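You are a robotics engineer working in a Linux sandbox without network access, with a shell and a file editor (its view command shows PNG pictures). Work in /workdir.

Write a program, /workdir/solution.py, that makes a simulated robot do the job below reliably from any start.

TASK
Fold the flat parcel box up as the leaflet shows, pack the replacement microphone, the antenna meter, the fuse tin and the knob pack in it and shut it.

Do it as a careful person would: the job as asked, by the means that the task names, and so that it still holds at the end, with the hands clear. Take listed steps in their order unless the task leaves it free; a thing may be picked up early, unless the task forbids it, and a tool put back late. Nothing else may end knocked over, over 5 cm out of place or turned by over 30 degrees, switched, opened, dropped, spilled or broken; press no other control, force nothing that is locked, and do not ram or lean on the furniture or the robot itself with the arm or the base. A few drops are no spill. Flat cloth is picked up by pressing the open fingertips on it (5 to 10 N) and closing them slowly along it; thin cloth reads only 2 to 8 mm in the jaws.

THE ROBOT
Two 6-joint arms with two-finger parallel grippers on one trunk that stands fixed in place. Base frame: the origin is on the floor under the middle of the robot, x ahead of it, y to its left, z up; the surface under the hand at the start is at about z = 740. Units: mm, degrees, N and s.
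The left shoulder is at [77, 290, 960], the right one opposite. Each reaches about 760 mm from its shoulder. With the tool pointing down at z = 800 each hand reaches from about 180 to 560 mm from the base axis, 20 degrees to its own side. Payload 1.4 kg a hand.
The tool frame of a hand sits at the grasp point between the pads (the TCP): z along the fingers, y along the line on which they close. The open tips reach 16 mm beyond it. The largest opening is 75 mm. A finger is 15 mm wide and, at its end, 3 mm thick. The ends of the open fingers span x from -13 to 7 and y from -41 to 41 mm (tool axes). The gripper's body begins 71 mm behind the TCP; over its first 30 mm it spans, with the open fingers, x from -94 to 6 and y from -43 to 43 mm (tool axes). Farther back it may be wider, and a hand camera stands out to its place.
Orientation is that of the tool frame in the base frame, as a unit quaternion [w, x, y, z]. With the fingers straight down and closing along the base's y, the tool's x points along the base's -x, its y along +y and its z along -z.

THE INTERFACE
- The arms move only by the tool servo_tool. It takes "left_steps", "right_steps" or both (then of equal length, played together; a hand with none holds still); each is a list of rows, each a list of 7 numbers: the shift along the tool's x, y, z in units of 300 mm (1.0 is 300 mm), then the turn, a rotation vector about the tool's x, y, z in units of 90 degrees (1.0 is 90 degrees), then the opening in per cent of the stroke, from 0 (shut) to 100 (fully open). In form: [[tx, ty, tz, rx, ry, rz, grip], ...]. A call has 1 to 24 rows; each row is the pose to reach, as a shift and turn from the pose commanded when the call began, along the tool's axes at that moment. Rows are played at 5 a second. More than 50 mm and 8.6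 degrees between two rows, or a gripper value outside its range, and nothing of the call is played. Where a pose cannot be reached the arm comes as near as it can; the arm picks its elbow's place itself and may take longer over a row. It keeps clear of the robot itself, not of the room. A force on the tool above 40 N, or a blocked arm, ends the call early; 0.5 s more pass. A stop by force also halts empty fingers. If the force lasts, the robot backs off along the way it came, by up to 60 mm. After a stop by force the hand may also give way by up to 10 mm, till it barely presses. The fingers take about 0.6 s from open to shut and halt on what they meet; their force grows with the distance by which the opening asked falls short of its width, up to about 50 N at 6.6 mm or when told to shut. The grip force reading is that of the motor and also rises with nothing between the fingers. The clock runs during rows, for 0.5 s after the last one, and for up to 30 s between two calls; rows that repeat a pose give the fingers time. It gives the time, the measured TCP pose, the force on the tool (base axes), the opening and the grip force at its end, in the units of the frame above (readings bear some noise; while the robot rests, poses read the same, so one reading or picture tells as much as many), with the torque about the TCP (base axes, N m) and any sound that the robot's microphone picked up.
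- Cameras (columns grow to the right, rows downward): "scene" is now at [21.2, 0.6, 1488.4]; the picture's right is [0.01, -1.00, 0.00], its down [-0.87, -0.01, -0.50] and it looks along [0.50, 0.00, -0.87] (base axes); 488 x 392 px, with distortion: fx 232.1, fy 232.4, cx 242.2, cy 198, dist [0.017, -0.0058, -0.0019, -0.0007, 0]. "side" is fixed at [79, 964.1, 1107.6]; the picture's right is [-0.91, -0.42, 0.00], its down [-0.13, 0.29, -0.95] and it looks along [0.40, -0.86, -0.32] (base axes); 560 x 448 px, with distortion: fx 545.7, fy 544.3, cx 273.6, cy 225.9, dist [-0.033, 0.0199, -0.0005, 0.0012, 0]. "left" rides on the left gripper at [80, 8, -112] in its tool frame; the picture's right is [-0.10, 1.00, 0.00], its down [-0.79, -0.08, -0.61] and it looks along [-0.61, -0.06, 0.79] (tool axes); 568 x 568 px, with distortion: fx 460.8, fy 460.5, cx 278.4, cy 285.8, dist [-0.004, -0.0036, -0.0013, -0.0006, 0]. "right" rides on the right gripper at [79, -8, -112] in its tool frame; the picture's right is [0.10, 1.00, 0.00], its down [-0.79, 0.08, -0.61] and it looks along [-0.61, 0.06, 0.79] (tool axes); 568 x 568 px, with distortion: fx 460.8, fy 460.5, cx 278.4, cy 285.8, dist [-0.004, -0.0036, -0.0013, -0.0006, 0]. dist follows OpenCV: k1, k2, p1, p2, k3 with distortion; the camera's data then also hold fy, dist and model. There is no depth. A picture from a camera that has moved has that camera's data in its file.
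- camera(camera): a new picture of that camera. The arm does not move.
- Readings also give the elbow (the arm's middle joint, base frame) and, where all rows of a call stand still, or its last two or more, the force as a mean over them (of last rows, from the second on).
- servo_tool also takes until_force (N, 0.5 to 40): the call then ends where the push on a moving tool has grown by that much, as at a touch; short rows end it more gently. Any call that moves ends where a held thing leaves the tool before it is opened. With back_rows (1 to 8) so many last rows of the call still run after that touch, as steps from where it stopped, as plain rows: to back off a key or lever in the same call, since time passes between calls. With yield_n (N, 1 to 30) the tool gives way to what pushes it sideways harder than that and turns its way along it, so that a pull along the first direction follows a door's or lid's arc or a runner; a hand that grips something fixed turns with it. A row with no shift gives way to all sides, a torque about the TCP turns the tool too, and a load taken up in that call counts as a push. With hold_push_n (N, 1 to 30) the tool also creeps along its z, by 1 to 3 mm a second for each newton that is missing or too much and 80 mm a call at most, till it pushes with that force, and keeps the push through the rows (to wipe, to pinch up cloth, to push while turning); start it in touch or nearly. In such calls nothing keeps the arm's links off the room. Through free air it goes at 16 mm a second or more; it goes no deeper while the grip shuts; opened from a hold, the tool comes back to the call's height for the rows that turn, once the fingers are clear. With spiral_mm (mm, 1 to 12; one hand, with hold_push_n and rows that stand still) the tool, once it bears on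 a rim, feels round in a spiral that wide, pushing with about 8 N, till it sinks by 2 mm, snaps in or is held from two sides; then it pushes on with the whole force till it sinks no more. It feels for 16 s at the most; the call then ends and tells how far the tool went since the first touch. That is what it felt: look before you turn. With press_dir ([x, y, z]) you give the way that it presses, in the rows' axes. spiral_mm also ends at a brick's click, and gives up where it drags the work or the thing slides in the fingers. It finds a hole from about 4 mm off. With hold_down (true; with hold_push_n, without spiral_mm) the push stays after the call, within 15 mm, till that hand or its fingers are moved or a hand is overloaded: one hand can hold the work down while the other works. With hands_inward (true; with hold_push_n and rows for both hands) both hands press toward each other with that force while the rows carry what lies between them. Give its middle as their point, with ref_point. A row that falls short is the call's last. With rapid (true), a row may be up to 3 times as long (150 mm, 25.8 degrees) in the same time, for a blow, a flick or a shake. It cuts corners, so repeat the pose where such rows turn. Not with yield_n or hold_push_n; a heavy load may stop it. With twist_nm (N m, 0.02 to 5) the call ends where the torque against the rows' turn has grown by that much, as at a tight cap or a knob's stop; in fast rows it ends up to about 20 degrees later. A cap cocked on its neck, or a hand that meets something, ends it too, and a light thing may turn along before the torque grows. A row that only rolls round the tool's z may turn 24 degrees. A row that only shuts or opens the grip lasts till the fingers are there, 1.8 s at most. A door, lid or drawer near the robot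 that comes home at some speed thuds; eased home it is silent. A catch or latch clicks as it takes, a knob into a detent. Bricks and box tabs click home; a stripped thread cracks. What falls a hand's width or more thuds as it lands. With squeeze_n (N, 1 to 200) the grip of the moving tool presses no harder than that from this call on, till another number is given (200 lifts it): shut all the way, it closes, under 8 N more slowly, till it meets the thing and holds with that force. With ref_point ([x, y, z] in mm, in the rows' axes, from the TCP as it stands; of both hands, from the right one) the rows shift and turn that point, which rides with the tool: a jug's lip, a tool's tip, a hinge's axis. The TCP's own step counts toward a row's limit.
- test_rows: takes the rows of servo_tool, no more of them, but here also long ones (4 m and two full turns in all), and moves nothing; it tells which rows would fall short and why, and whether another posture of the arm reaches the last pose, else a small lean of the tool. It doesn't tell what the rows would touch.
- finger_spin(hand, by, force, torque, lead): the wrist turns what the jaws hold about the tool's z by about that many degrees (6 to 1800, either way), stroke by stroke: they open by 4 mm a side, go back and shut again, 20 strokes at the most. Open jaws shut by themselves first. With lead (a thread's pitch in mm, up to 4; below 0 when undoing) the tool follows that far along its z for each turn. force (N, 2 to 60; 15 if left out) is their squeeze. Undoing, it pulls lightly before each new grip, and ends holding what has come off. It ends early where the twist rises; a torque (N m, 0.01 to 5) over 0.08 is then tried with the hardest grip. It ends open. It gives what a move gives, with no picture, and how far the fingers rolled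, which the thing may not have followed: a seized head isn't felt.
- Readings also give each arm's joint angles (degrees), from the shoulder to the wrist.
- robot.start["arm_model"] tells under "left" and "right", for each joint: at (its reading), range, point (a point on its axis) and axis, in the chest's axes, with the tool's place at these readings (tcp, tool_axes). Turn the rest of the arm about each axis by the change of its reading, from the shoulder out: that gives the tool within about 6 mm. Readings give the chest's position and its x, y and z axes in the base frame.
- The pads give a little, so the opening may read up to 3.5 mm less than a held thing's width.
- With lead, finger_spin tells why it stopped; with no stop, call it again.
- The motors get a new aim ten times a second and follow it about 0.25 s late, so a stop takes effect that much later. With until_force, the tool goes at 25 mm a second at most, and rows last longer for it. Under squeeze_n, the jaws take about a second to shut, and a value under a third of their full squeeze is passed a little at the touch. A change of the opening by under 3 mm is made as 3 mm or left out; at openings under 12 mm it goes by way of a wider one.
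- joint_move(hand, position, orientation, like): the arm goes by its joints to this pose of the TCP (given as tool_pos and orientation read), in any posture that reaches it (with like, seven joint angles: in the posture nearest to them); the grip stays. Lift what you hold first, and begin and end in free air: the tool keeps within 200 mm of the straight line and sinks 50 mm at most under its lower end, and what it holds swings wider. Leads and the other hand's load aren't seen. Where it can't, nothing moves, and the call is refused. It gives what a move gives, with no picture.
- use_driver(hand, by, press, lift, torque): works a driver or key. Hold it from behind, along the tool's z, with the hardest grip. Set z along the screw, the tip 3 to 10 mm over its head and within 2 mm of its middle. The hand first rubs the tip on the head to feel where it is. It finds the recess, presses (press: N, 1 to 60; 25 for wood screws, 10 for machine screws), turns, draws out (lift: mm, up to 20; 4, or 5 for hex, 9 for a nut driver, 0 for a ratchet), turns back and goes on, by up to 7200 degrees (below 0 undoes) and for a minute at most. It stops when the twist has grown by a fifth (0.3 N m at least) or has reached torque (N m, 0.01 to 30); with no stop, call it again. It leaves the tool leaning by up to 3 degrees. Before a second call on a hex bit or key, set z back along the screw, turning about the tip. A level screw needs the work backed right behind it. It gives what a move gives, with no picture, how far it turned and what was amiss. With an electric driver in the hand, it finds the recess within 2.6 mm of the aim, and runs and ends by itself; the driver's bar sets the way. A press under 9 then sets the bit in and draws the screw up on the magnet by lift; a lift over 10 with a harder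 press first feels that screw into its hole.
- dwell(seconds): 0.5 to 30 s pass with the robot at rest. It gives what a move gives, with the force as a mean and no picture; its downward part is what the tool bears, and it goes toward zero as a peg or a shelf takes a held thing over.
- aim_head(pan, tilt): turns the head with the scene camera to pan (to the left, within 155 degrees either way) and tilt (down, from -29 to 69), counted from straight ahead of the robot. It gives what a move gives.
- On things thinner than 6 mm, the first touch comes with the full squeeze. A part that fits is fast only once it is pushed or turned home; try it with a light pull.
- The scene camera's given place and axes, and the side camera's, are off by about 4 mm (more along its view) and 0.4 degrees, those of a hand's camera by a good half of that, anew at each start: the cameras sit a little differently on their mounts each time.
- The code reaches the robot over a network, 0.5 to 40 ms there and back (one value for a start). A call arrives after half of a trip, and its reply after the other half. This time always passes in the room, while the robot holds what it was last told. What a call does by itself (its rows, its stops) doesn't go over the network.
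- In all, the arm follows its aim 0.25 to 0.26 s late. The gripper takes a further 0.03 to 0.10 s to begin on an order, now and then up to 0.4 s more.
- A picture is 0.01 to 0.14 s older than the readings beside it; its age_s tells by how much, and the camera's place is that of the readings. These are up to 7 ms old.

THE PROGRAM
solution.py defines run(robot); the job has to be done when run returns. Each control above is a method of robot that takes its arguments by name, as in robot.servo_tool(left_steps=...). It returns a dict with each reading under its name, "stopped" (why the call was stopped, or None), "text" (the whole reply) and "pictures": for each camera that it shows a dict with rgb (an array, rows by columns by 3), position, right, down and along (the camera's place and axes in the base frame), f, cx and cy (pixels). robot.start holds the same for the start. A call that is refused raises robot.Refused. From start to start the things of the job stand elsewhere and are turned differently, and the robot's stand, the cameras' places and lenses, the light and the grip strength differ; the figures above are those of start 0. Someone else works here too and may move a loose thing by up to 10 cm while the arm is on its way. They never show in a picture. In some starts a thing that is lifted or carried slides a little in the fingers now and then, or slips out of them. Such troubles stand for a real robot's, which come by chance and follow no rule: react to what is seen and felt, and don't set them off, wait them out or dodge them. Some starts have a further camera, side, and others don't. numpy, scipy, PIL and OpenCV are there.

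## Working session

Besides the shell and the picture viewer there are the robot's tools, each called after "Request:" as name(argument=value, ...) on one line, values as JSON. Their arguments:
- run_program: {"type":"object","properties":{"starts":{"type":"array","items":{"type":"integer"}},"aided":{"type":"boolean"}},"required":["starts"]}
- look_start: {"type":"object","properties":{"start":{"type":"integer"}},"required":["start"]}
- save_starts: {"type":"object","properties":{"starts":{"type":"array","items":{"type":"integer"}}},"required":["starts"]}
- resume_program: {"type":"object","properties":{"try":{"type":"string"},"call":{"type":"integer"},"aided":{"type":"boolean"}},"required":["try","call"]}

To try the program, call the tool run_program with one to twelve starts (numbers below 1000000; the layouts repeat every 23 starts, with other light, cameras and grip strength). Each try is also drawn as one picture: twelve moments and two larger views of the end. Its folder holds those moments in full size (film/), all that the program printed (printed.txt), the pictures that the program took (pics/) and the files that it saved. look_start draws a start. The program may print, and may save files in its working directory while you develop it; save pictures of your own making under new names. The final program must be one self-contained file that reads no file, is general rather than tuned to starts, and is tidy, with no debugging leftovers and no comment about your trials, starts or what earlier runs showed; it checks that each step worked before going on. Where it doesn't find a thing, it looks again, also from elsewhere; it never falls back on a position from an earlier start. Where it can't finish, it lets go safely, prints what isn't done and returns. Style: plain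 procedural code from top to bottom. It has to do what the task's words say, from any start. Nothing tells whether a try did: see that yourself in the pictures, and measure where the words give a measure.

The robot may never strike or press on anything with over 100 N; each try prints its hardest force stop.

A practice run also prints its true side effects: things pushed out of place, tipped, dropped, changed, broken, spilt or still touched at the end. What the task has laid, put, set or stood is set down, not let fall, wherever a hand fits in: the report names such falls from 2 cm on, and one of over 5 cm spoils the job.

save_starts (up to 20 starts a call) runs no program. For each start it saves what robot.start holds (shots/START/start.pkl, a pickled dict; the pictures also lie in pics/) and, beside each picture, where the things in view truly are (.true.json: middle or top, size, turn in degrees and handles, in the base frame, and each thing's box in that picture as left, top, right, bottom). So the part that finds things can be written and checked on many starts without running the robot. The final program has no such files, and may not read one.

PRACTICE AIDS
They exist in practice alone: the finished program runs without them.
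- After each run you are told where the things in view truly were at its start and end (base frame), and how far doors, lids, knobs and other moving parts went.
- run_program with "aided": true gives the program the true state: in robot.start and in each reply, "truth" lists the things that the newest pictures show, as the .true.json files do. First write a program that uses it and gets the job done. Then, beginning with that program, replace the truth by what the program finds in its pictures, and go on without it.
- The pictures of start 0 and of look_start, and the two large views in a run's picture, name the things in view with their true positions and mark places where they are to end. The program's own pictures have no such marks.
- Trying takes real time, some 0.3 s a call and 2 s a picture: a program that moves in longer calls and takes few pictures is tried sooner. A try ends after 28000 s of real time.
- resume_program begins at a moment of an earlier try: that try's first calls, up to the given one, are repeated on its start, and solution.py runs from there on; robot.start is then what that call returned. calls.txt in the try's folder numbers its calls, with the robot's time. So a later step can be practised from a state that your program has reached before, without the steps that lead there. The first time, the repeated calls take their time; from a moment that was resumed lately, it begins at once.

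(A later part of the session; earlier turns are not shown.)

Request:
resume_program(try="031_start7", call=490, aided=true)

```text
start 7: the program crashed; ended at 837 s after 57 calls; force stops 0; side effects: pz box front is still touched; pz box inner is still touched; picture: runs/033_start7/film.png
truly, at the start (base frame, mm): flat parcel box middle [440.0, 136.0, 741.0], turned 7.0 degrees; replacement microphone middle [419.0, -250.0, 752.0], turned -96.0 degrees; flat parcel box inside top [440.0, 138.0, 743.0], turned 7.0 degrees; antenna meter middle [541.0, -155.0, 751.0], turned 112.0 degrees; fuse tin middle [448.0, -146.0, 749.0], turned 87.0 degrees; knob pack middle [325.0, -83.0, 750.0], turned -172.0 degrees; flat parcel box left side middle [314.0, 121.0, 741.0], turned to 0.0 degrees (shut 90.0, open 0.0); flat parcel box left front ear middle [326.0, 17.0, 741.0], turned to -0.0 degrees (shut 90.0, open 0.0); flat parcel box left back ear middle [302.0, 226.0, 741.0], turned to 0.0 degrees (shut 90.0, open 0.0); flat parcel box inner wall middle [461.0, -40.0, 741.0], turned to -0.0 degrees (shut 90.0, open 0.0); flat parcel box front wall middle [453.0, 27.0, 741.0], turned to -0.0 degrees (shut 90.0, open 0.0); flat parcel box back wall middle [427.0, 245.0, 741.0], turned to -0.0 degrees (shut 90.0, open 0.0); flat parcel box wall top middle [457.0, -7.0, 741.0], turned to -0.0 degrees (shut 90.0, open 0.0); flat parcel box left lid wing middle [300.0, 339.0, 741.0], turned to 0.0 degrees (shut 90.0, open 0.0); flat parcel box right side middle [566.0, 151.0, 741.0], turned to -0.0 degrees (shut 90.0, open 0.0); flat parcel box lid middle [415.0, 349.0, 741.0], turned to 0.0 degrees (shut 90.0, open 0.0)
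truly, at the end (base frame, mm): flat parcel box middle [405.0, 71.0, 741.0], turned 27.0 degrees; replacement microphone middle [419.0, -250.0, 752.0], turned -96.0 degrees; flat parcel box inside top [404.0, 73.0, 743.0], turned 27.0 degrees; antenna meter middle [541.0, -155.0, 751.0], turned 112.0 degrees; fuse tin middle [448.0, -146.0, 749.0], turned 87.0 degrees; knob pack middle [325.0, -83.0, 750.0], turned -172.0 degrees; flat parcel box wall top middle [439.0, 4.0, 803.0], turned to 81.1 degrees (shut 90.0, open 0.0); flat parcel box inner wall middle [438.0, 6.0, 773.0], turned to 99.2 degrees (shut 90.0, open 0.0); flat parcel box front wall middle [441.0, 1.0, 772.0], turned to 89.9 degrees (shut 90.0, open 0.0); flat parcel box left front ear middle [379.0, -27.0, 773.0], turned to 89.6 degrees (shut 90.0, open 0.0); flat parcel box right front ear middle [500.0, 34.0, 773.0], turned to 89.6 degrees (shut 90.0, open 0.0); flat parcel box right lid wing middle [423.0, 289.0, 830.0], turned to 0.2 degrees (shut 90.0, open 0.0); flat parcel box lid flap middle [290.0, 297.0, 897.0], turned to 17.9 degrees (shut 90.0, open 0.0); flat parcel box left side middle [318.0, 27.0, 772.0], turned to 88.9 degrees (shut 90.0, open 0.0); flat parcel box right side middle [491.0, 115.0, 772.0], turned to 88.9 degrees (shut 90.0, open 0.0); flat parcel box lid middle [322.0, 235.0, 827.0], turned to 1.3 degrees (shut 90.0, open 0.0)
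truly, parts that move: flat parcel box left side turns from 90 (shut) to 0 (open) degrees: 0 at the start, 0 to 88.9 on the way, 88.9 at the end; flat parcel box left front ear turns from 90 (shut) to 0 (open) degrees: -0 at the start, -0 to 90 on the way, 89.6 at the end; flat parcel box left back ear turns from 90 (shut) to 0 (open) degrees: 0 at the start, 0 to 84.5 on the way, 84.5 at the end; flat parcel box inner wall turns from 90 (shut) to 0 (open) degrees: -0 at the start, -0 to 99.5 on the way, 99.2 at the end; flat parcel box front wall turns from 90 (shut) to 0 (open) degrees: -0 at the start, -0 to 90.4 on the way, 89.9 at the end; flat parcel box back wall turns from 90 (shut) to 0 (open) degrees: -0 at the start, -0 to 90.4 on the way, 36.4 at the end; flat parcel box wall top turns from 90 (shut) to 0 (open) degrees: -0 at the start, -0 to 81.9 on the way, 81.1 at the end; flat parcel box left lid wing turns from 90 (shut) to 0 (open) degrees: 0 at the start, 0 to 0.1 on the way, 0.1 at the end
[501] press l [-12.5 284.7   3.3] e [-2.5  1.4 -0.5] r [0.5 0.2 0.1] f [  0.   0. -12.] op 65.5 0.1 FW=90 IW=99 LBE=81? LFE=89 LS=88 RBE=88? RFE=89 RS=88 WT=80 box [402, 77, 741] 8 0 
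[503] sq l [-11.2 288.7   3.7] e [-1.2  1.8  0. ] r [0.1 0.  0.1] f [  0.   0. -12.] op 51.8 8.5  box [402, 77, 741] 8 0 
[505] roll 44 l [-10.6 289.4   5.6] e [-0.6  2.9  0.6] r [ 0.4  0.4 -0.1] f [  0.   0. -12.] op 48.3 6.6 LF=47 box [402, 77, 741] 8 0 
[506] back l [-10.2 290.4   5.1] e [-0.2  5.1  1.4] r [ 1.5 -0.6  0. ] f [  0.   0. -12.] op 48.3 6.2 LF=24 box [402, 77, 741] 8 0 
[508] clear l [ -1.8 320.3  61. ] e [8.2 0.5 6.4] r [ 0.3 -2.1  0.2] f [0. 0. 0.] op 74.9 0.1 LF=21 box [402, 77, 741] 8 0 
   travel left wanted 11 got 11
   fold {'back': 0, 'lid': 0, 'flap': 21, 'near wing': 0, 'far wing': 0}
[519] took flap l [-13.7 308.8  25.3] e [ 1.3 -0.8  1.5] r [-0.9 -0.1  0.7] f [0. 0. 0.] op 2.4 22.3 LF=44 box [402, 77, 741] 8 0 
   fold {'back': 90, 'lid': 11, 'flap': 3, 'near wing': 0, 'far wing': 0}
[530] lid set l [ -6.3  95.2 238.4] e [ 8.7  3.9 13.7] r [ 1.2 -2.8 -0.8] f [0. 0. 0.] op 2.4 22.9 BW=76 L=8 LF=23 box [400, 77, 741] 9 0 ROOM 10
   fold {'back': 36, 'lid': 1, 'flap': 17, 'near wing': 0, 'far wing': 0}
[539] rest l [-30.5 195.4 257.7] e [0.8 0.5 0.9] r [ 0.3 -0.3 -0.3] f [0. 0. 0.] op 36.4 0.2 BW=36 LBE=84 L=1 LF=17 box [400, 77, 741] 9 0 
MARK raised call 539 t 827.6
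   travel left wanted -5 got -5
[547] carried r [-14.7 -75.9  34.6] e [-6.1 -0.9 -7.4] r [-0.1  1.4  0.4] f [  0.   0. -12.] op 8.8 37.3  box [405, 71, 741] 27 0 
Traceback (most recent call last):
  File "solution.py", line 1236, in run
    fold_wing(-1); fold_wing(1)
    ~~~~~~~~~^^^^
  File "solution.py", line 1087, in fold_wing
    first = min(a for a in range(0, 50, 2) if reachable(hand, *on_panel(name, *grip, **{name: a}), room=4))
ValueError: min() iterable argument is empty
```

```bash
cd /workdir && ls && wc -l src/*.py && cat mk.sh && cat src/a_kin.py src/b_move.py
```

```text
__pycache__
arm.py
cal1.py
cal2.py
cal3.py
cal_views.pkl
ck
dev
fit7.pkl
geo.py
lib.py
mk.sh
mont.py
off.py
pics
runs
shots
solution.py
src
start0
t1.py
t10.py
t11.py
t2.py
t3.py
t4.py
t5.py
t6.py
t7.py
t8.py
t9.py
tab.py
v
  100 src/a_kin.py
  187 src/b_move.py
  290 src/c_see.py
  167 src/d_survey.py
   74 src/dbg.py
  248 src/e_fold.py
  161 src/f_lid.py
 1227 total
#!/bin/bash
cd /workdir; cat src/a_kin.py src/b_move.py src/c_see.py $(ls src/[d-z]_*.py 2>/dev/null) src/dbg.py "$@" > solution.py; python -m py_compile solution.py
"""Fold the flat parcel box, pack the four things in it and shut it."""
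import cv2
import numpy as np
from scipy.ndimage import gaussian_filter, gaussian_filter1d, map_coordinates
from scipy.optimize import least_squares
from scipy.spatial import cKDTree
from scipy.spatial.transform import Rotation

# ---------------------------------------------------------------- geometry

X, Y, Z = np.eye(3)
DOWN = np.diag([-1., 1., -1.])
SIDE = {'left': 1, 'right': -1}
LIMITS = np.array([[-148, 173], [-88, 118], [2, 175], [-88, 88], [2, 178], [-118, 118]], float)
STIFFNESS = np.array([80., 80, 80, 10, 10, 10])      # N m per radian
FRICTION = np.array([.45, 1.3, .8, .75, .7, .8])     # degrees by which a joint trails its aim
BACKLASH = np.array([.17, 0, 0, .05, .1, .16])
TIP = np.array([.5, 0, 16])                          # middle of the finger ends, tool frame
HULL = np.array([[x, y * s, z] for s in (-1, 1) for x, y, z in
                 [(0, 41, 16), (-94, 62, -52), (7, 62, -52), (98, 26, -100), (-94, 43, -110)]], float)
TABLE = 740.


def unit(v):
    return np.asarray(v, float) / np.linalg.norm(v)


def turn(vector):
    """Rotation matrix of a rotation vector in degrees."""
    return cv2.Rodrigues(np.radians(np.asarray(vector, float)))[0]


def rot(axis, degrees):
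    return turn(unit(axis) * degrees)


def turn_of(R):
    return np.degrees(Rotation.from_matrix(R).as_rotvec())


def frame(z, x):
    """Tool axes with the fingers along z and the camera's side toward x."""
    z = unit(z)
    x = unit(x - z * np.dot(x, z))
    return np.array([x, np.cross(z, x), z]).T


def forward(hand, q):
    """TCP, tool axes, joint places and joint axes at the joint angles q."""
    s = SIDE[hand]
    R = rot(Z, -s * q[0])
    p1 = np.array([60., 300 * s, 960])
    p2 = p1 + R[:, 0] * 20
    axes = [-s * Z, R[:, 1], R[:, 1], R[:, 1]]
    R = R @ rot(Y, q[1])
    p3 = p2 + R[:, 2] * 264
    R = R @ rot(Y, q[2] - 90)
    p4 = p3 + R @ [245, 0, 60]
    R = R @ rot(Y, q[3] - 90)
    p5 = p4 - R[:, 2] * 74
    axes.append(s * R[:, 0])
    R = R @ rot(X, s * (q[4] - 90))
    axes.append(s * R[:, 2])
    R = R @ rot(Z, s * q[5])
    return p5 + R @ [-44, 0, -166.3], R @ DOWN, np.array([p1, p2, p3, p4, p5, p5]), np.array(axes)


def inverse(hand, p, R):
    """Joint angles for a tool pose, and the room left to the nearest limit (below 0: out of reach)."""
    s = SIDE[hand]
    wrist = p - 44 * R[:, 0] - 166.3 * R[:, 2] - [60, 300 * s, 960]
    azimuth = np.degrees(np.arctan2(wrist[1], wrist[0]))
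    M = rot(Z, -azimuth) @ R @ DOWN
    lean = np.degrees(np.arcsin(np.clip(-M[1, 2], -1, 1)))
    pitch = np.degrees(np.arctan2(M[0, 2], M[2, 2]))
    M = rot(X, -lean) @ rot(Y, -pitch) @ M
    r = np.hypot(wrist[0], wrist[1]) - 20 + 74 * np.sin(np.radians(pitch))
    z = wrist[2] + 74 * np.cos(np.radians(pitch))
    span, fore = np.hypot(r, z), np.hypot(245, 60)
    bend = np.arccos(np.clip((span ** 2 - 264 ** 2 - fore ** 2) / (2 * 264 * fore), -1, 1))
    q2 = np.degrees(np.arctan2(r, z) - np.arctan2(fore * np.sin(bend), 264 + fore * np.cos(bend)))
    q3 = np.degrees(bend + np.arctan2(60, 245))
    q = np.array([-s * azimuth, q2, q3, pitch + 180 - q2 - q3, 90 + s * lean,
                  s * np.degrees(np.arctan2(M[1, 0], M[0, 0]))])
    return q, min((q - LIMITS[:, 0]).min(), (LIMITS[:, 1] - q).min(), 258 + fore - span)


def balls(hand, q, gap):
    """The arm as a set of balls: their middles and radii."""
    p, R, places, axes = forward(hand, q)
    tool = lambda *point: p + R @ point
    rods = [(places[1], places[2], 45, 6), (places[2], places[2], 60, 1), (places[2], places[3], 40, 7),
            (places[3], places[4], 38, 3), (places[4], places[4] + axes[4] * SIDE[hand] * 62, 36, 3),
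            (tool(-44, 0, -90), tool(-44, 0, -170), 32, 4), (tool(0, 0, -125), tool(82, 0, -118), 22, 4)]
    rods += [(tool(x, -27, -87), tool(x, 27, -87), 21, 3) for x in (-10, -44, -78)]
    for s in (-1, 1):
        rods += [(tool(0, s * gap / 2, 8), tool(-30, s * (gap / 2 + 4), -32), 13, 4),
                 (tool(-8, s * (gap / 2 + 9), -54), tool(-56, s * (gap / 2 + 9), -54), 17, 3)]
    return (np.vstack([np.linspace(a, b, n) for a, b, radius, n in rods]),
            np.concatenate([[radius] * n for a, b, radius, n in rods]))

# ---------------------------------------------------------------- moving

S = {}       # the robot, its newest readings and what is known of the room
ARM = {}     # for each hand: its calibration and what it was last told


class GiveUp(Exception):
    pass


def call(name, **arguments):
    reply = getattr(S['robot'], name)(**arguments)
    S['read'] = {**S['read'], **reply}
    return reply


def motors(hand):
    return np.delete(np.array(S['read'][hand + '_joint angles'], float), 2)


def joints(hand):
    return motors(hand) - BACKLASH * np.clip((ARM[hand]['told'] - motors(hand)) / .2, -1, 1)


def opening(hand):
    return S['read'][hand + '_opening']


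def true_pose(hand, q):
    p, R = forward(hand, q + ARM[hand]['offset'])[:2]
    return p + ARM[hand]['shift'], R


def solve(hand, p, R):
    """Joint readings at which the tool truly has this pose, and the room to the limits."""
    q, room = inverse(hand, p - ARM[hand]['shift'], R)
    q = q - ARM[hand]['offset']
    return q, min(room + 4, (q - LIMITS[:, 0]).min(), (LIMITS[:, 1] - q).min())


def where(hand, point=TIP):
    p, R = true_pose(hand, joints(hand))
    return p + R @ point


def arm_gap(readings, gaps):
    """The room between the two arms at these joint readings and openings."""
    (a, r), (b, s) = (balls(hand, readings[hand] + ARM[hand]['offset'], gaps[hand]) for hand in SIDE)
    apart = a[:, None] - b + ARM['left']['shift'] - ARM['right']['shift']
    return (np.linalg.norm(apart, axis=2) - r[:, None] - s).min()


def yielding(hand, q, force, point):
    """By how many degrees the soft joints must be overdriven to push with this force at a tool point."""
    p, R, places, axes = forward(hand, q)
    return np.degrees((np.cross(p + R @ point - places, force) * axes).sum(1) / 1000 / STIFFNESS)


def take_over(hand):
    """Start planning from where the arm stands."""
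    q = motors(hand)
    ARM[hand].update(q=q, told=q, way=np.zeros(6), push=np.zeros(6), force=np.zeros(3))


def begin(robot):
    S.update(robot=robot, read=dict(robot.start))
    for hand in SIDE:
        ARM[hand] = dict(offset=np.zeros(6), shift=np.zeros(3), mount=np.zeros(6), grip=100.,
                         lead=FRICTION.copy(), sag=np.zeros(6))
        take_over(hand)


def aim(hand, q, push, grip):
    """One row: the joint aims that bring the arm to q against its friction."""
    arm = ARM[hand]
    arm['way'] = np.clip(arm['way'] + (q + push - arm['q'] - arm['push']) / .15, -1, 1)
    arm.update(q=q, push=push)
    told = q + arm['lead'] * arm['way'] + arm['sag'] + push
    return np.clip(told, LIMITS[:, 0] + .7, LIMITS[:, 1] - .7), grip, q


def plan(hand, stops, point=TIP, step=35., angle=7., gap=None, force=(0, 0, 0), rest=0, rows=1):
    """Rows that carry a tool point in straight lines through stops, each a place and tool axes."""
    arm = ARM[hand]
    p0, R0 = true_pose(hand, arm['q'])
    p0, push0, poses = p0 + R0 @ point, arm['push'], []
    for p, R in stops:
        p, R = p0 if p is None else p, R0 if R is None else R
        spin = turn_of(R0.T @ R)
        n = int(np.ceil(max(np.linalg.norm(p - p0) / step, np.linalg.norm(spin) / angle, rows)))
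        poses += [(p0 + (p - p0) * i / n, R0 @ turn(spin * i / n)) for i in range(1, n + 1)]
        p0, R0 = p, R
    path = [solve(hand, p - R @ point, R) for p, R in poses]
    if min(room for q, room in path) < -3:
        raise GiveUp('a pose is out of the %s arm\'s reach' % hand)
    grip = arm['grip'] if gap is None else gap / .75
    aims, arm['force'] = [], np.array(force, float)
    for i, (q, room) in enumerate(path):
        share = min(1., (i + 1) / min(len(path), max(rows, 3)))
        push = push0 * (1 - share) + yielding(hand, q, arm['force'], point) * share
        aims.append(aim(hand, q, push, grip))
    return aims + aims[-1:] * rest


def play(plans, **options):
    """Play the rows of one hand or of both. Tells whether all of them ran."""
    queue = {hand: [] for hand in plans}
    last = {hand: ARM[hand]['told'] for hand in plans}
    for i in range(max(map(len, plans.values()))):
        rows = {hand: plans[hand][min(i, len(plans[hand]) - 1)] for hand in plans}
        room = arm_gap({hand: rows[hand][2] if hand in rows else ARM[hand]['q'] for hand in SIDE},
                       {hand: max(rows[hand][1] * .75 if hand in rows else 0, opening(hand)) for hand in SIDE})
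        S['room'] = min(S.get('room', 999), room)
        if room < 0:
            for hand in plans:
                ARM[hand]['q'] = motors(hand)
            raise GiveUp('the arms would touch')
        pairs = [(forward(hand, last[hand]), forward(hand, rows[hand][0])) for hand in plans]
        n = int(max(max(np.linalg.norm(b[0] - a[0]) / 44, np.linalg.norm(turn_of(a[1].T @ b[1])) / 7.8)
                    for a, b in pairs)) + 1
        for hand, (q, grip, _) in rows.items():
            queue[hand] += [(last[hand] + (q - last[hand]) * j / n, grip) for j in range(1, n + 1)]
            last[hand] = q
    for first in range(0, max(map(len, queue.values())), 20):
        steps = {}
        for hand in plans:
            p0, R0 = forward(hand, ARM[hand]['told'])[:2]
            steps[hand + '_steps'] = []
            for q, grip in queue[hand][first:first + 20]:
                p, R = forward(hand, q)[:2]
                row = [*R0.T @ (p - p0) / 300, *turn_of(R0.T @ R) / 90, np.clip(grip, 0, 100)]
                steps[hand + '_steps'].append([float(value) for value in row])
                ARM[hand].update(told=q, grip=grip)
        reply = call('servo_tool', **steps, **options)
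        if reply['stopped'] or any('reach' in key for key in reply):
            for hand in SIDE if reply['stopped'] else plans:
                take_over(hand)
            return False
    return True


def move(hand, *stops, squeeze=None, **how):
    return play({hand: plan(hand, stops, **how)}, **({'squeeze_n': squeeze} if squeeze else {}))


def steer(hand, stop, point=TIP, most=6., **how):
    """A short move against a springy load: what the arm falls short by raises the push of the next one."""
    arm = ARM[hand]
    move(hand, stop, point=point, force=arm['force'], **how)
    p, R = true_pose(hand, arm['q'])
    miss = p + R @ point - where(hand, point)
    p, R, places, axes = forward(hand, arm['q'])
    levers = np.cross(axes, p + R @ point - places)
    give = levers.T @ (levers / STIFFNESS[:, None]) / 1000
    force = arm['force'] + .7 * np.linalg.solve(give + np.eye(3) * .7, miss)
    arm['force'] = force * min(1., most / max(np.linalg.norm(force), 1e-9))
    return miss


def swing(hand, p, R, gap=None, point=TIP):
    """Go through free air by the joints."""
    arm = ARM[hand]
    start, (goal, room) = arm['q'], solve(hand, p - R @ point, R)
    if room < -3:
        raise GiveUp('a pose is out of the %s arm\'s reach' % hand)
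    n = int(np.abs(goal - start).max() / 7) + 1
    grip = arm['grip'] if gap is None else gap / .75
    return play({hand: [aim(hand, start + (goal - start) * i / n, np.zeros(6), grip) for i in range(1, n + 1)]})


def settle(hand, point=TIP, within=1.):
    """In free air, learn the joints' friction and sag till the arm stands where it should."""
    arm = ARM[hand]
    play({hand: [aim(hand, arm['q'], arm['push'], arm['grip'])]})
    for _ in range(4):
        p, R = true_pose(hand, arm['q'])
        miss = arm['q'] - joints(hand)
        if np.linalg.norm(p + R @ point - where(hand, point)) < within and np.abs(miss).max() < .45:
            break
        off = np.abs(miss) > [.09, .09, .09, .17, .17, .25]
        lesson = np.clip(miss, -.6, .6) * (np.abs(arm['way']) > .9) * off
        arm['lead'] = np.clip(arm['lead'] + lesson * arm['way'] / 2, .3 * FRICTION, 2 * FRICTION)
        arm['sag'] = np.clip(arm['sag'] + lesson / 2, -1.5, 1.5)
        arm['way'] = np.where(off, np.sign(miss), arm['way'])
        play({hand: [aim(hand, arm['q'], arm['push'], arm['grip'])] * 2})
```

```bash
cd /workdir && cat src/c_see.py src/d_survey.py
```

```text
# ---------------------------------------------------------------- the box

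def mirrored(half):
    return half + [(-u, v) for u, v in half[::-1]]


# Box frame: u away from the robot, v toward the lid, z up from the table.
# Each panel: its parent, a point of its crease, the crease's axis and its outline on the flat blank.
PANELS = {
    'base': (None, None, None, mirrored([(96.5, -79), (96.5, 79)])),
    'front': ('base', (0, -79), (-1, 0), mirrored([(97, -140.2), (97, -79)])),
    'top': ('front', (0, -140.2), (-1, 0), mirrored([(93.7, -146.7), (93.7, -140.2)])),
    'inner': ('top', (0, -146.7), (-1, 0), mirrored(
        [(37, -205.5), (38, -208.5), (68, -208.5), (69, -205.5), (91, -205.5), (93.5, -146.7)])),
    'back': ('base', (0, 79), (1, 0), mirrored([(97, 79), (97, 140.2)])),
    'lid': ('back', (0, 140.2), (1, 0), mirrored([(91.5, 140.2), (91.5, 288.3)])),
    'flap': ('lid', (0, 288.3), (1, 0), mirrored([(87, 288.3), (76, 341.3)])),
}
for end, e in (('near', -1), ('far', 1)):
    PANELS[end + ' side'] = ('base', (96.5 * e, 0), (0, -e),
                             [(u * e, v) for u, v in [(96.5, -75.8), (157.6, -75.8), (157.6, 75.8), (96.5, 75.8)]])
    for wall, w in (('front', -1), ('back', 1)):
        PANELS['%s %s ear' % (end, wall)] = (end + ' side', (0, 75.8 * w), (w, 0), [
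            (u * e, v * w) for u, v in [(99, 75.8), (155.5, 75.8), (155.5, 115), (145.5, 135.6), (99, 135.6)]])
    PANELS[end + ' wing'] = ('lid', (91.5 * e, 0), (0, -e), [(u * e, v) for u, v in [
        (91.5, 146.5), (102, 148), (114, 156), (128, 174), (145, 204), (145, 261), (91.5, 282)]])
BLANK = np.array(mirrored([
    (0, -205.5), (37, -205.5), (38, -208.5), (68, -208.5), (69, -205.5), (91, -205.5), (93.7, -140.2),
    (97, -140.2), (97, -135.6), (145.5, -135.6), (155.5, -115), (155.5, -75.8), (157.6, -75.8), (157.6, 75.8),
    (155.5, 75.8), (155.5, 115), (145.5, 135.6), (97, 135.6), (97, 140.2), (91.5, 140.2), (91.5, 146.5),
    (102, 148), (114, 156), (128, 174), (145, 204), (145, 261), (91.5, 282), (91.5, 288.3), (87, 288.3),
    (76, 341.3), (0, 341.3)]))
CREASES = [[(-96, -79), (96, -79)], [(-96, 79), (96, 79)], [(-96, 140.2), (96, 140.2)], [(-90, 288.3), (90, 288.3)]]
for e in (-1, 1):
    CREASES += [[(96.5 * e, -76), (96.5 * e, 76)], [(91.5 * e, 150), (91.5 * e, 280)],
                [(36 * e, -71.4), (70 * e, -71.4)]]
    for w in (-1, 1):
        CREASES += [[(100 * e, 75.8 * w), (154 * e, 75.8 * w)], [(98.3 * e, 78 * w), (98.3 * e, 134 * w)]]
CARD = 2.7


def heading(pose=None):
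    return rot(Z, (S['box'] if pose is None else pose)[2])


def way(u, v, z):
    return heading() @ [u, v, z]


def to_room(points, pose=None):
    pose = S['box'] if pose is None else pose
    return np.asarray(points, float) @ heading(pose).T + [pose[0], pose[1], TABLE]


def place(u, v, z):
    return to_room([u, v, z])


def folded(name, fold):
    """The turn and shift that bring a panel of the flat blank to its place, with the creases at these angles."""
    parent, point, axis, outline = PANELS[name]
    if parent is None:
        return np.eye(3), 1.5 * Z
    R, shift = folded(parent, fold)
    bend, point = rot([*axis, 0], fold[name]), np.r_[point, 0]
    return R @ bend, shift + R @ (point - bend @ point)


def on_panel(name, point, along, camera, **angles):
    """A tool pose given on a panel of the flat blank: its place, the fingers' direction and the camera's side."""
    R, shift = folded(name, {**S['fold'], **angles})
    return to_room(R @ point + shift), frame(heading() @ R @ along, heading() @ R @ camera)


def along_line(corners, step):
    """Points along a line of corners on the flat blank, with the normal to the right of each."""
    points, normals = [], []
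    corners = np.asarray(corners, float)
    for a, b in zip(corners[:-1], corners[1:]):
        length = np.linalg.norm(b - a)
        for s in np.arange(3, length - 2.9, step) if length >= 8 else []:
            points.append([*a + (b - a) * s / length, CARD])
            normals.append([(b - a)[1] / length, -(b - a)[0] / length, 0])
    return np.array(points), np.array(normals)


# ---------------------------------------------------------------- cameras

NAILS = np.array([[5.9, -39.2, 15], [5.9, 39.2, 15]])      # the open fingers' corners that the camera sees


def hand_mount(hand, error):
    s = SIDE[hand]
    right = unit([-.098 * s, .995, 0])
    along = unit([-.6126, -.06 * s, .7882])
    return error[:3] + [80, 8 * s, -112.3], turn(error[3:]) @ np.array([right, np.cross(along, right), along]).T


def hand_camera(hand, q, arm=None):
    """True place and axes of a hand's camera at the joint readings q."""
    arm = arm or ARM[hand]
    p, R = forward(hand, q + arm['offset'])[:2]
    spot, axes = hand_mount(hand, arm['mount'])
    return p + arm['shift'] + R @ spot, R @ axes


def nudged(camera, by):
    """A camera shifted and turned about a point near the fingertips."""
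    p, C = camera
    R = turn(by[3:])
    return p + 140 * (C[:, 2] - R @ C[:, 2]) + by[:3], R @ C


def project(picture, points, camera=None):
    p, C = camera or picture['camera']
    local = (points - p) @ C
    depth = np.maximum(local[..., 2], 1.)
    x, y = np.clip(local[..., 0] / depth, -2, 2), np.clip(local[..., 1] / depth, -2, 2)
    k1, k2, p1, p2, k3 = picture['dist']
    r2 = x * x + y * y
    bulge = 1 + r2 * (k1 + r2 * (k2 + r2 * k3))
    return np.stack([picture['f'] * (x * bulge + 2 * p1 * x * y + p2 * (r2 + 2 * x * x)) + picture['cx'],
                     picture['fy'] * (y * bulge + p1 * (r2 + 2 * y * y) + 2 * p2 * x * y) + picture['cy']], -1)


def prepare(picture, name, q=None):
    rgb = gaussian_filter(picture['rgb'].astype(np.float32), (.8, .8, 0))
    light = rgb.mean(-1)
    picture = dict(picture, name=name, q=q, smooth=rgb, light=np.log(light + 5),
                   brown=(rgb[..., 0] - rgb[..., 2]) / (light + 15))
    if name in SIDE:
        dark = cv2.morphologyEx((rgb.max(-1) < 52).astype(np.uint8), cv2.MORPH_OPEN, np.ones((7, 7)))
        picture.update(camera=hand_camera(name, q), hidden=cv2.dilate(dark, np.ones((9, 9))))
    else:
        axes = np.array([picture['right'], picture['down'], picture['along']]).T
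        picture.update(camera=(np.array(picture['position']), axes), hidden=np.zeros(light.shape, np.uint8))
    return picture


def photo(name):
    picture = call('camera', camera=name)['pictures'][name]
    return prepare(picture, name, joints(name) if name in SIDE else None)


def sample(image, pixels):
    return map_coordinates(image, [pixels[..., 1], pixels[..., 0]], order=1, mode='nearest')


def in_view(picture, pixels, border=6):
    return ((pixels > border) & (pixels < np.array(picture['light'].shape[::-1]) - 1 - border)).all(-1)


def card_mask(picture):
    """+1 where the picture shows card, -1 where it shows something else, 0 where the fingers hide it."""
    return np.where(picture['hidden'] > 0, 0, np.where(picture['brown'] > .33, 1, -1)).astype(np.float32)


def overhead(picture, image, xs, ys, height=0.):
    """An image redrawn as seen from above, one pixel for each of the places xs by ys."""
    grid = np.stack(np.meshgrid(xs, ys, [TABLE + height], indexing='ij'), -1)[:, :, 0]
    pixels = project(picture, grid).astype(np.float32)
    return cv2.remap(image, pixels[..., 0], pixels[..., 1], cv2.INTER_LINEAR)


def match_blank(picture, yaws):
    """The pose at which the blank's outline best covers the card in a picture, and the share covered."""
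    xs, ys = np.arange(-300, 1200, 4.), np.arange(-900, 1300, 4.)
    seen = overhead(picture, card_mask(picture), xs, ys, CARD)
    best = (-np.inf, None)
    for yaw in yaws:
        shape = np.zeros((191, 191), np.uint8)
        corners = (BLANK @ rot(Z, yaw)[:2, :2].T)[:, ::-1] / 4 + 95
        cv2.fillPoly(shape, [np.round(corners).astype(np.int32)], 1)
        pattern = 2. * shape - cv2.dilate(shape, np.ones((11, 11)))
        score = cv2.matchTemplate(seen, pattern.astype(np.float32), cv2.TM_CCORR) / shape.sum()
        i, j = np.unravel_index(score.argmax(), score.shape)
        best = max(best, (score[i, j], (xs[i + 95], ys[j + 95], yaw)), key=lambda pair: pair[0])
    return np.array(best[1], float), best[0]


def find_marks(picture, camera, points, normals, reach, line):
    """Search across the blank's rim (or, with line, its creases) for where the picture shows it."""
    at = project(picture, points, camera)
    tangent = project(picture, points + np.cross(Z, normals), camera) - at
    tangent /= np.linalg.norm(tangent, axis=1, keepdims=True) + 1e-9
    across = tangent[:, ::-1] * [1, -1]
    across *= np.sign(((project(picture, points + normals, camera) - at) * across).sum(1, keepdims=True))
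    s = np.arange(-reach - 6, reach + 6.1, .5)
    strip = (at[:, None, None] + across[:, None, None] * s[:, None, None]
             + tangent[:, None, None] * np.arange(-3, 3.1, 1.5)[:, None])
    if line:
        strength = gaussian_filter1d(sample(picture['light'], strip).mean(-1), 5, order=2) / .0003
    else:
        card = picture['brown'] * np.exp(picture['light'] / 2)
        strength = -gaussian_filter1d(sample(card, strip).mean(-1), 2, order=1) / .12
    strength[sample(picture['hidden'], strip).any(-1)] = 0
    strength[:, :12] = strength[:, -12:] = 0
    k = (strength * np.exp(-.5 * (s / reach) ** 2)).argmax(1)
    before, peak, after = (strength[np.arange(len(k)), k + i] for i in (-1, 0, 1))
    good = in_view(picture, at) & (peak > 1) & (np.minimum(before, after) > 0)
    shift = s[k] + np.clip((after - before) / np.maximum(2 * peak - before - after, 1e-6), -2, 2) / 4
    return good, at + across * shift[:, None], across * (.6 if line else 1)


def blank_marks(picture, camera, pose, reach):
    """Points of the flat blank, the pixels where they are seen and the direction in which that is known."""
    groups = [along_line(BLANK, 4)]
    if reach <= 12 and picture['name'] in SIDE:
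        groups.append([np.vstack(part) for part in zip(*(along_line(line, 6) for line in CREASES))])
    found = []
    for line, (points, normals) in enumerate(groups):
        good, pixels, across = find_marks(picture, camera, to_room(points, pose), normals @ heading(pose).T, reach, line)
        found.append((points[good], pixels[good], across[good]))
    return [np.vstack(part) for part in zip(*found)]


def misfit(picture, camera, pose, marks):
    points, pixels, across = marks
    return ((project(picture, to_room(points, pose), camera) - pixels) * across).sum(1)


def fit_view(picture, pose):
    """Marks of the flat blank in a hand's picture whose camera may be some degrees off, or None."""
    weights = cv2.resize(card_mask(picture), None, fx=.25, fy=.25, interpolation=cv2.INTER_AREA)
    rim = to_room(along_line(BLANK, 4)[0], pose)
    trials = []
    for spin in range(-9, 10, 3):
        camera = nudged(picture['camera'], np.r_[0, 0, 0, picture['camera'][1][:, 2] * spin])
        shape = np.zeros(np.array(weights.shape) + 48, np.uint8)
        cv2.fillPoly(shape, [np.round(project(picture, rim, camera) / 4 + 24).astype(np.int32)], 1)
        score = cv2.matchTemplate(shape.astype(np.float32), weights, cv2.TM_CCORR)
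        trials.append((score.max(), spin, np.array(np.unravel_index(score.argmax(), score.shape)) - 24))
    _, spin, shift = max(trials, key=lambda trial: trial[0])
    p, C = picture['camera']
    tilt = C @ [-np.degrees(4 * shift[0] / picture['f']), np.degrees(4 * shift[1] / picture['f']), spin]
    by = np.r_[140 * (turn(tilt) @ C[:, 2] - C[:, 2]), tilt]
    for reach in (24, 16, 12, 8, 5, 4):
        marks = blank_marks(picture, nudged(picture['camera'], by), pose, reach)
        by = least_squares(lambda x: np.r_[misfit(picture, nudged(picture['camera'], x), pose, marks),
                                           x[:3] / 10, x[3:] / 4],
                           by, loss='cauchy', f_scale=max(.7, reach / 6)).x
    errors = np.abs(misfit(picture, nudged(picture['camera'], by), pose, marks))
    return marks if len(errors) > 90 and np.median(errors) < .5 else None


def find_nails(hand, pictures):
    """The pixels of the open fingers' corners, from several pictures with changing background."""
    if len(pictures) < 4:
        return None
    light = np.percentile([picture['smooth'].mean(-1) for picture in pictures], 70, axis=0)
    seen = []
    for x, y in project(pictures[0], NAILS, hand_mount(hand, np.zeros(6))).astype(int):
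        patch = cv2.resize(light[y - 30:y + 40, x - 30:x + 30], None, fx=4, fy=4, interpolation=cv2.INTER_CUBIC)
        dark, bright = np.percentile(patch, 5), np.median(patch[:20])
        rows, columns = np.nonzero(patch < (dark + bright) / 2)
        if bright < 2 * dark or rows.min() < 8:
            return None
        top = rows <= rows.min() + 10
        seen.append([x - 30.4 + columns[top].mean() / 4, y - 30.4 + rows.min() / 4])
    return hand, pictures[0], np.array(seen)


def calibrate(hands, views):
    """Fit the joints' offsets, the arms' places, the cameras' mounts and the blank's pose to the views."""
    spread = np.r_[[1.] * 3, [3.] * 3, 12, 2.5, 8, [1.5] * 3, [.25] * 3]

    nails = [find_nails(hand, [picture for picture, marks in views if picture['name'] == hand]) for hand in hands]
    nails = [found for found in nails if found]

    def unpack(x):
        return {hand: dict(offset=y[:6], shift=y[6:9], mount=y[9:])
                for hand, y in zip(hands, x[3:].reshape(-1, 15))}

    def errors(x):
        arms = unpack(x)
        parts = [misfit(picture, hand_camera(picture['name'], picture['q'], arms[picture['name']]), x[:3], marks)
                 for picture, marks in views if picture['name'] in hands]
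        parts += [8 * (project(picture, NAILS, hand_mount(hand, arms[hand]['mount'])) - seen).ravel()
                  for hand, picture, seen in nails]
        known = np.r_[(x[:3] - S['first seen']) / [6, 6, 1], (x[3:].reshape(-1, 15) / spread).ravel()]
        return np.r_[np.concatenate(parts) / 8, known]

    x = np.r_[S['box'], np.concatenate([ARM[hand][key] for hand in hands for key in ('offset', 'shift', 'mount')])]
    x = least_squares(errors, x, loss='soft_l1').x
    S['box'] = x[:3]
    for hand, values in unpack(x).items():
        ARM[hand].update(values)
    return np.median(np.abs(errors(x))) * 8


# ---------------------------------------------------------------- looking round

def leaning(hand, p, spin=0., pitch=0., roll=0.):
    """Tool axes at p: pointing down, pitched away from the shoulder, rolled and spun about the fingers."""
    azimuth = np.degrees(np.arctan2(p[1] - 300 * SIDE[hand], p[0] - 60))
    return rot(Z, azimuth) @ rot(Y, -pitch) @ rot(X, roll) @ rot(Z, spin) @ DOWN


def park(hand):
    p = np.array([250., 470 * SIDE[hand], 920])
    swing(hand, p, leaning(hand, p), 75)


def viewpoint(hand, target, spin, pitch, roll, distance, clearance):
    """A reachable tool pose, clear of the table and the robot, from which the hand's camera sees the target."""
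    for more in (0, 10, 20, 30, 40, -10):
        R = leaning(hand, target, spin, pitch + more, roll)
        for back in range(distance, distance + 130, 20):
            p = target - R @ (unit([-.42, 0, .91]) * back + [80, 0, -112])
            hull = HULL @ R.T + p
            clear = hull[:, 2].min() > TABLE + clearance and ((hull[:, 0] > 190) | (hull[:, 2] > 930)).all()
            if clear and solve(hand, p, R)[1] > 6:
                return p + R @ TIP, R
    return None


def go_over(hand, p, R, gap=None, height=60):
    """Swing to a pose in free air, first rising as far as is needed to keep that height on the way."""
    for _ in range(8):
        start, goal = ARM[hand]['q'], solve(hand, p - R @ TIP, R)[0]
        poses = [true_pose(hand, start + (goal - start) * share) for share in np.linspace(0, 1, 9)]
        lows = [(HULL @ axes.T + at)[:, 2].min() for at, axes in poses]
        if min(lows) > min(TABLE + height, lows[-1] - 5):
            break
        at, axes = poses[0]
        if solve(hand, at + 25 * Z, axes)[1] < 1:
            break
        move(hand, (at + axes @ TIP + 25 * Z, axes))
    return swing(hand, p, R, gap)


def spread_over(outline, step):
    """Points on and within a panel's outline."""
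    corners = np.array(outline, np.float32)
    rim = [np.linspace(a, b, int(np.linalg.norm(b - a) / step) + 1, endpoint=False)
           for a, b in zip(corners, np.roll(corners, -1, 0))]
    inside = [(u, v) for u in np.arange(-160., 160, step) for v in np.arange(-210., 345, step)
              if cv2.pointPolygonTest(corners, (u, v), True) > step / 2]
    points = np.vstack(rim + [np.reshape(inside, (-1, 2))])
    return np.c_[points, np.zeros(len(points))]


SHEETS = {name: spread_over(panel[3], 18) for name, panel in PANELS.items()}


def obstacles():
    """Points on the box as it stands."""
    parts = []
    for name, points in SHEETS.items():
        R, shift = folded(name, S['fold'])
        parts.append(to_room(points @ R.T + shift))
    points = np.vstack(parts)
    return cKDTree(points[points[:, 2] > TABLE + 10].tolist() + [[0, 0, 0]])


def clearance(hand, q, gap, things):
    """The room between an arm and the table, the things on it, the robot's stand and the other arm."""
    middles, radii = balls(hand, q + ARM[hand]['offset'], gap)
    middles = middles + ARM[hand]['shift']
    stand = np.maximum(middles[14:, 0] - 160, middles[14:, 2] - 890) - radii[14:]
    arms = arm_gap({other: q if other == hand else ARM[other]['q'] for other in SIDE},
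                   {other: gap if other == hand else opening(other) for other in SIDE})
    return min((things.query(middles)[0] - radii).min(), (middles[:, 2] - radii).min() - TABLE - 15,
               stand.min() + 10, arms + 5)


def travel(hand, p, R, gap=None, point=TIP):
    """Swing to a pose in free air, by the shortest of some ways that keeps clear of everything."""
    start, (goal, room) = ARM[hand]['q'], solve(hand, p - R @ point, R)
    if room < -3:
        raise GiveUp('a pose is out of the %s arm\'s reach' % hand)
    things, wide, known = obstacles(), max(opening(hand), gap or 0), {}

    def lifted(q):
        at, axes = true_pose(hand, q)
        ways = [(0, 0), (0, 35), (35, 0), (0, 80), (70, 30), (0, 140), (60, 110), (0, 210)]
        found = [solve(hand, at - back * axes[:, 2] + up * Z, axes) for back, up in ways]
        return [np.clip(q, LIMITS[:, 0] + 3, LIMITS[:, 1] - 3) if i else q for i, (q, room) in enumerate(found)]

    def leg(a, b):
        key = (a.tobytes(), b.tobytes())
        if key not in known:
            count = int(np.abs((b - a) * [2, 2, 2, 1, 1, .5]).max() / 6) + 2
            known[key] = min(clearance(hand, q, wide, things) for q in np.linspace(a, b, count))
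        return known[key]

    wanted = min(28., leg(start, start) - 1, leg(goal, goal) - 1)
    ways = [[start, a, b, goal] for a in [start] + lifted(start)[1:] for b in [goal] + lifted(goal)[1:]]
    ways.sort(key=lambda stops: np.abs(np.diff(stops, axis=0)[:, :5]).sum())
    best = (-np.inf, None)
    for stops in ways:
        room = min(leg(stops[0], stops[1]), leg(stops[2], stops[3]), wanted)
        if room > best[0]:
            middle = leg(stops[1], stops[2])
            best = max(best, (min(room, middle - 28 + wanted), stops), key=lambda pair: pair[0])
        if best[0] >= wanted:
            break
    print('   travel', hand, 'wanted %d got %d' % (wanted, best[0])) if best[0] < 20 else None
    rows = []
    for a, b in zip(best[1][:-1], best[1][1:]):
        grip = ARM[hand]['grip'] if gap is None or b is best[1][1] else gap / .75
        count = int(np.abs(b - a).max() / 7) + 1 if a is not b else 0
        rows += [aim(hand, q, np.zeros(6), grip) for q in np.linspace(a, b, count + 1)[1:]]
        rows += rows[-1:] if count and b is not goal else []
    ARM[hand]['force'] = np.zeros(3)
    return play({hand: rows})


def find_blank():
    for pan in (15, 35, -5):
        call('aim_head', pan=pan, tilt=62)
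        picture = photo('scene')
        pose, share = match_blank(picture, range(-90, 91, 3))
        if share > .5:
            for reach in (4, 3, 2):
                marks = blank_marks(picture, picture['camera'], pose, reach)
                pose = least_squares(lambda x: misfit(picture, picture['camera'], x, marks), pose,
                                     loss='cauchy', f_scale=.4).x
            S['box'] = S['first seen'] = pose
            return picture
    raise GiveUp('the flat box was not found')


VIEWS = {       # place looked at (u, v), then spin, pitch and roll of the hand
    'left': [(-40, 130, 0, 0, 0), (30, 140, -80, 0, 0), (-60, -70, -80, -20, 0), (40, -110, 0, 20, -25),
             (-40, -110, 80, 0, 0), (40, 110, 80, 35, 0), (40, 120, 0, 15, 25), (0, -120, 0, 0, 0),
             (0, 200, 40, 10, 0), (-20, -100, -40, 10, 0)],
    'right': [(0, -140, 0, 0, 0), (-40, -120, 75, 20, 0), (0, -90, 0, 45, 20), (30, -120, -75, 20, 0),
              (0, -120, 0, 25, -25), (-30, -110, 40, 45, -15), (-20, -130, -40, 10, 0), (0, -100, -30, 40, 0),
              (20, -130, 30, 15, 15)],
}


def learn_arms():
    """The readings are some degrees off: find the true joint angles from pictures of the flat blank."""
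    views, done = [], []
    for hand in SIDE:
        count = 0
        for u, v, *angles in VIEWS[hand]:
            pose = viewpoint(hand, place(u, v, 0), *angles, 250, 60)
            if pose is None or count == 7:
                continue
            go_over(hand, *pose, 75)
            settle(hand, within=3)
            picture = photo(hand)
            marks = fit_view(picture, S['box'])
            if marks:
                views.append((picture, marks))
                count += 1
                error = calibrate(done + [hand], views)
        if count < 4 or error > 2:
            raise GiveUp('the %s arm could not be calibrated' % hand)
        print(hand, count, error)
        done.append(hand)
        park(hand)
```

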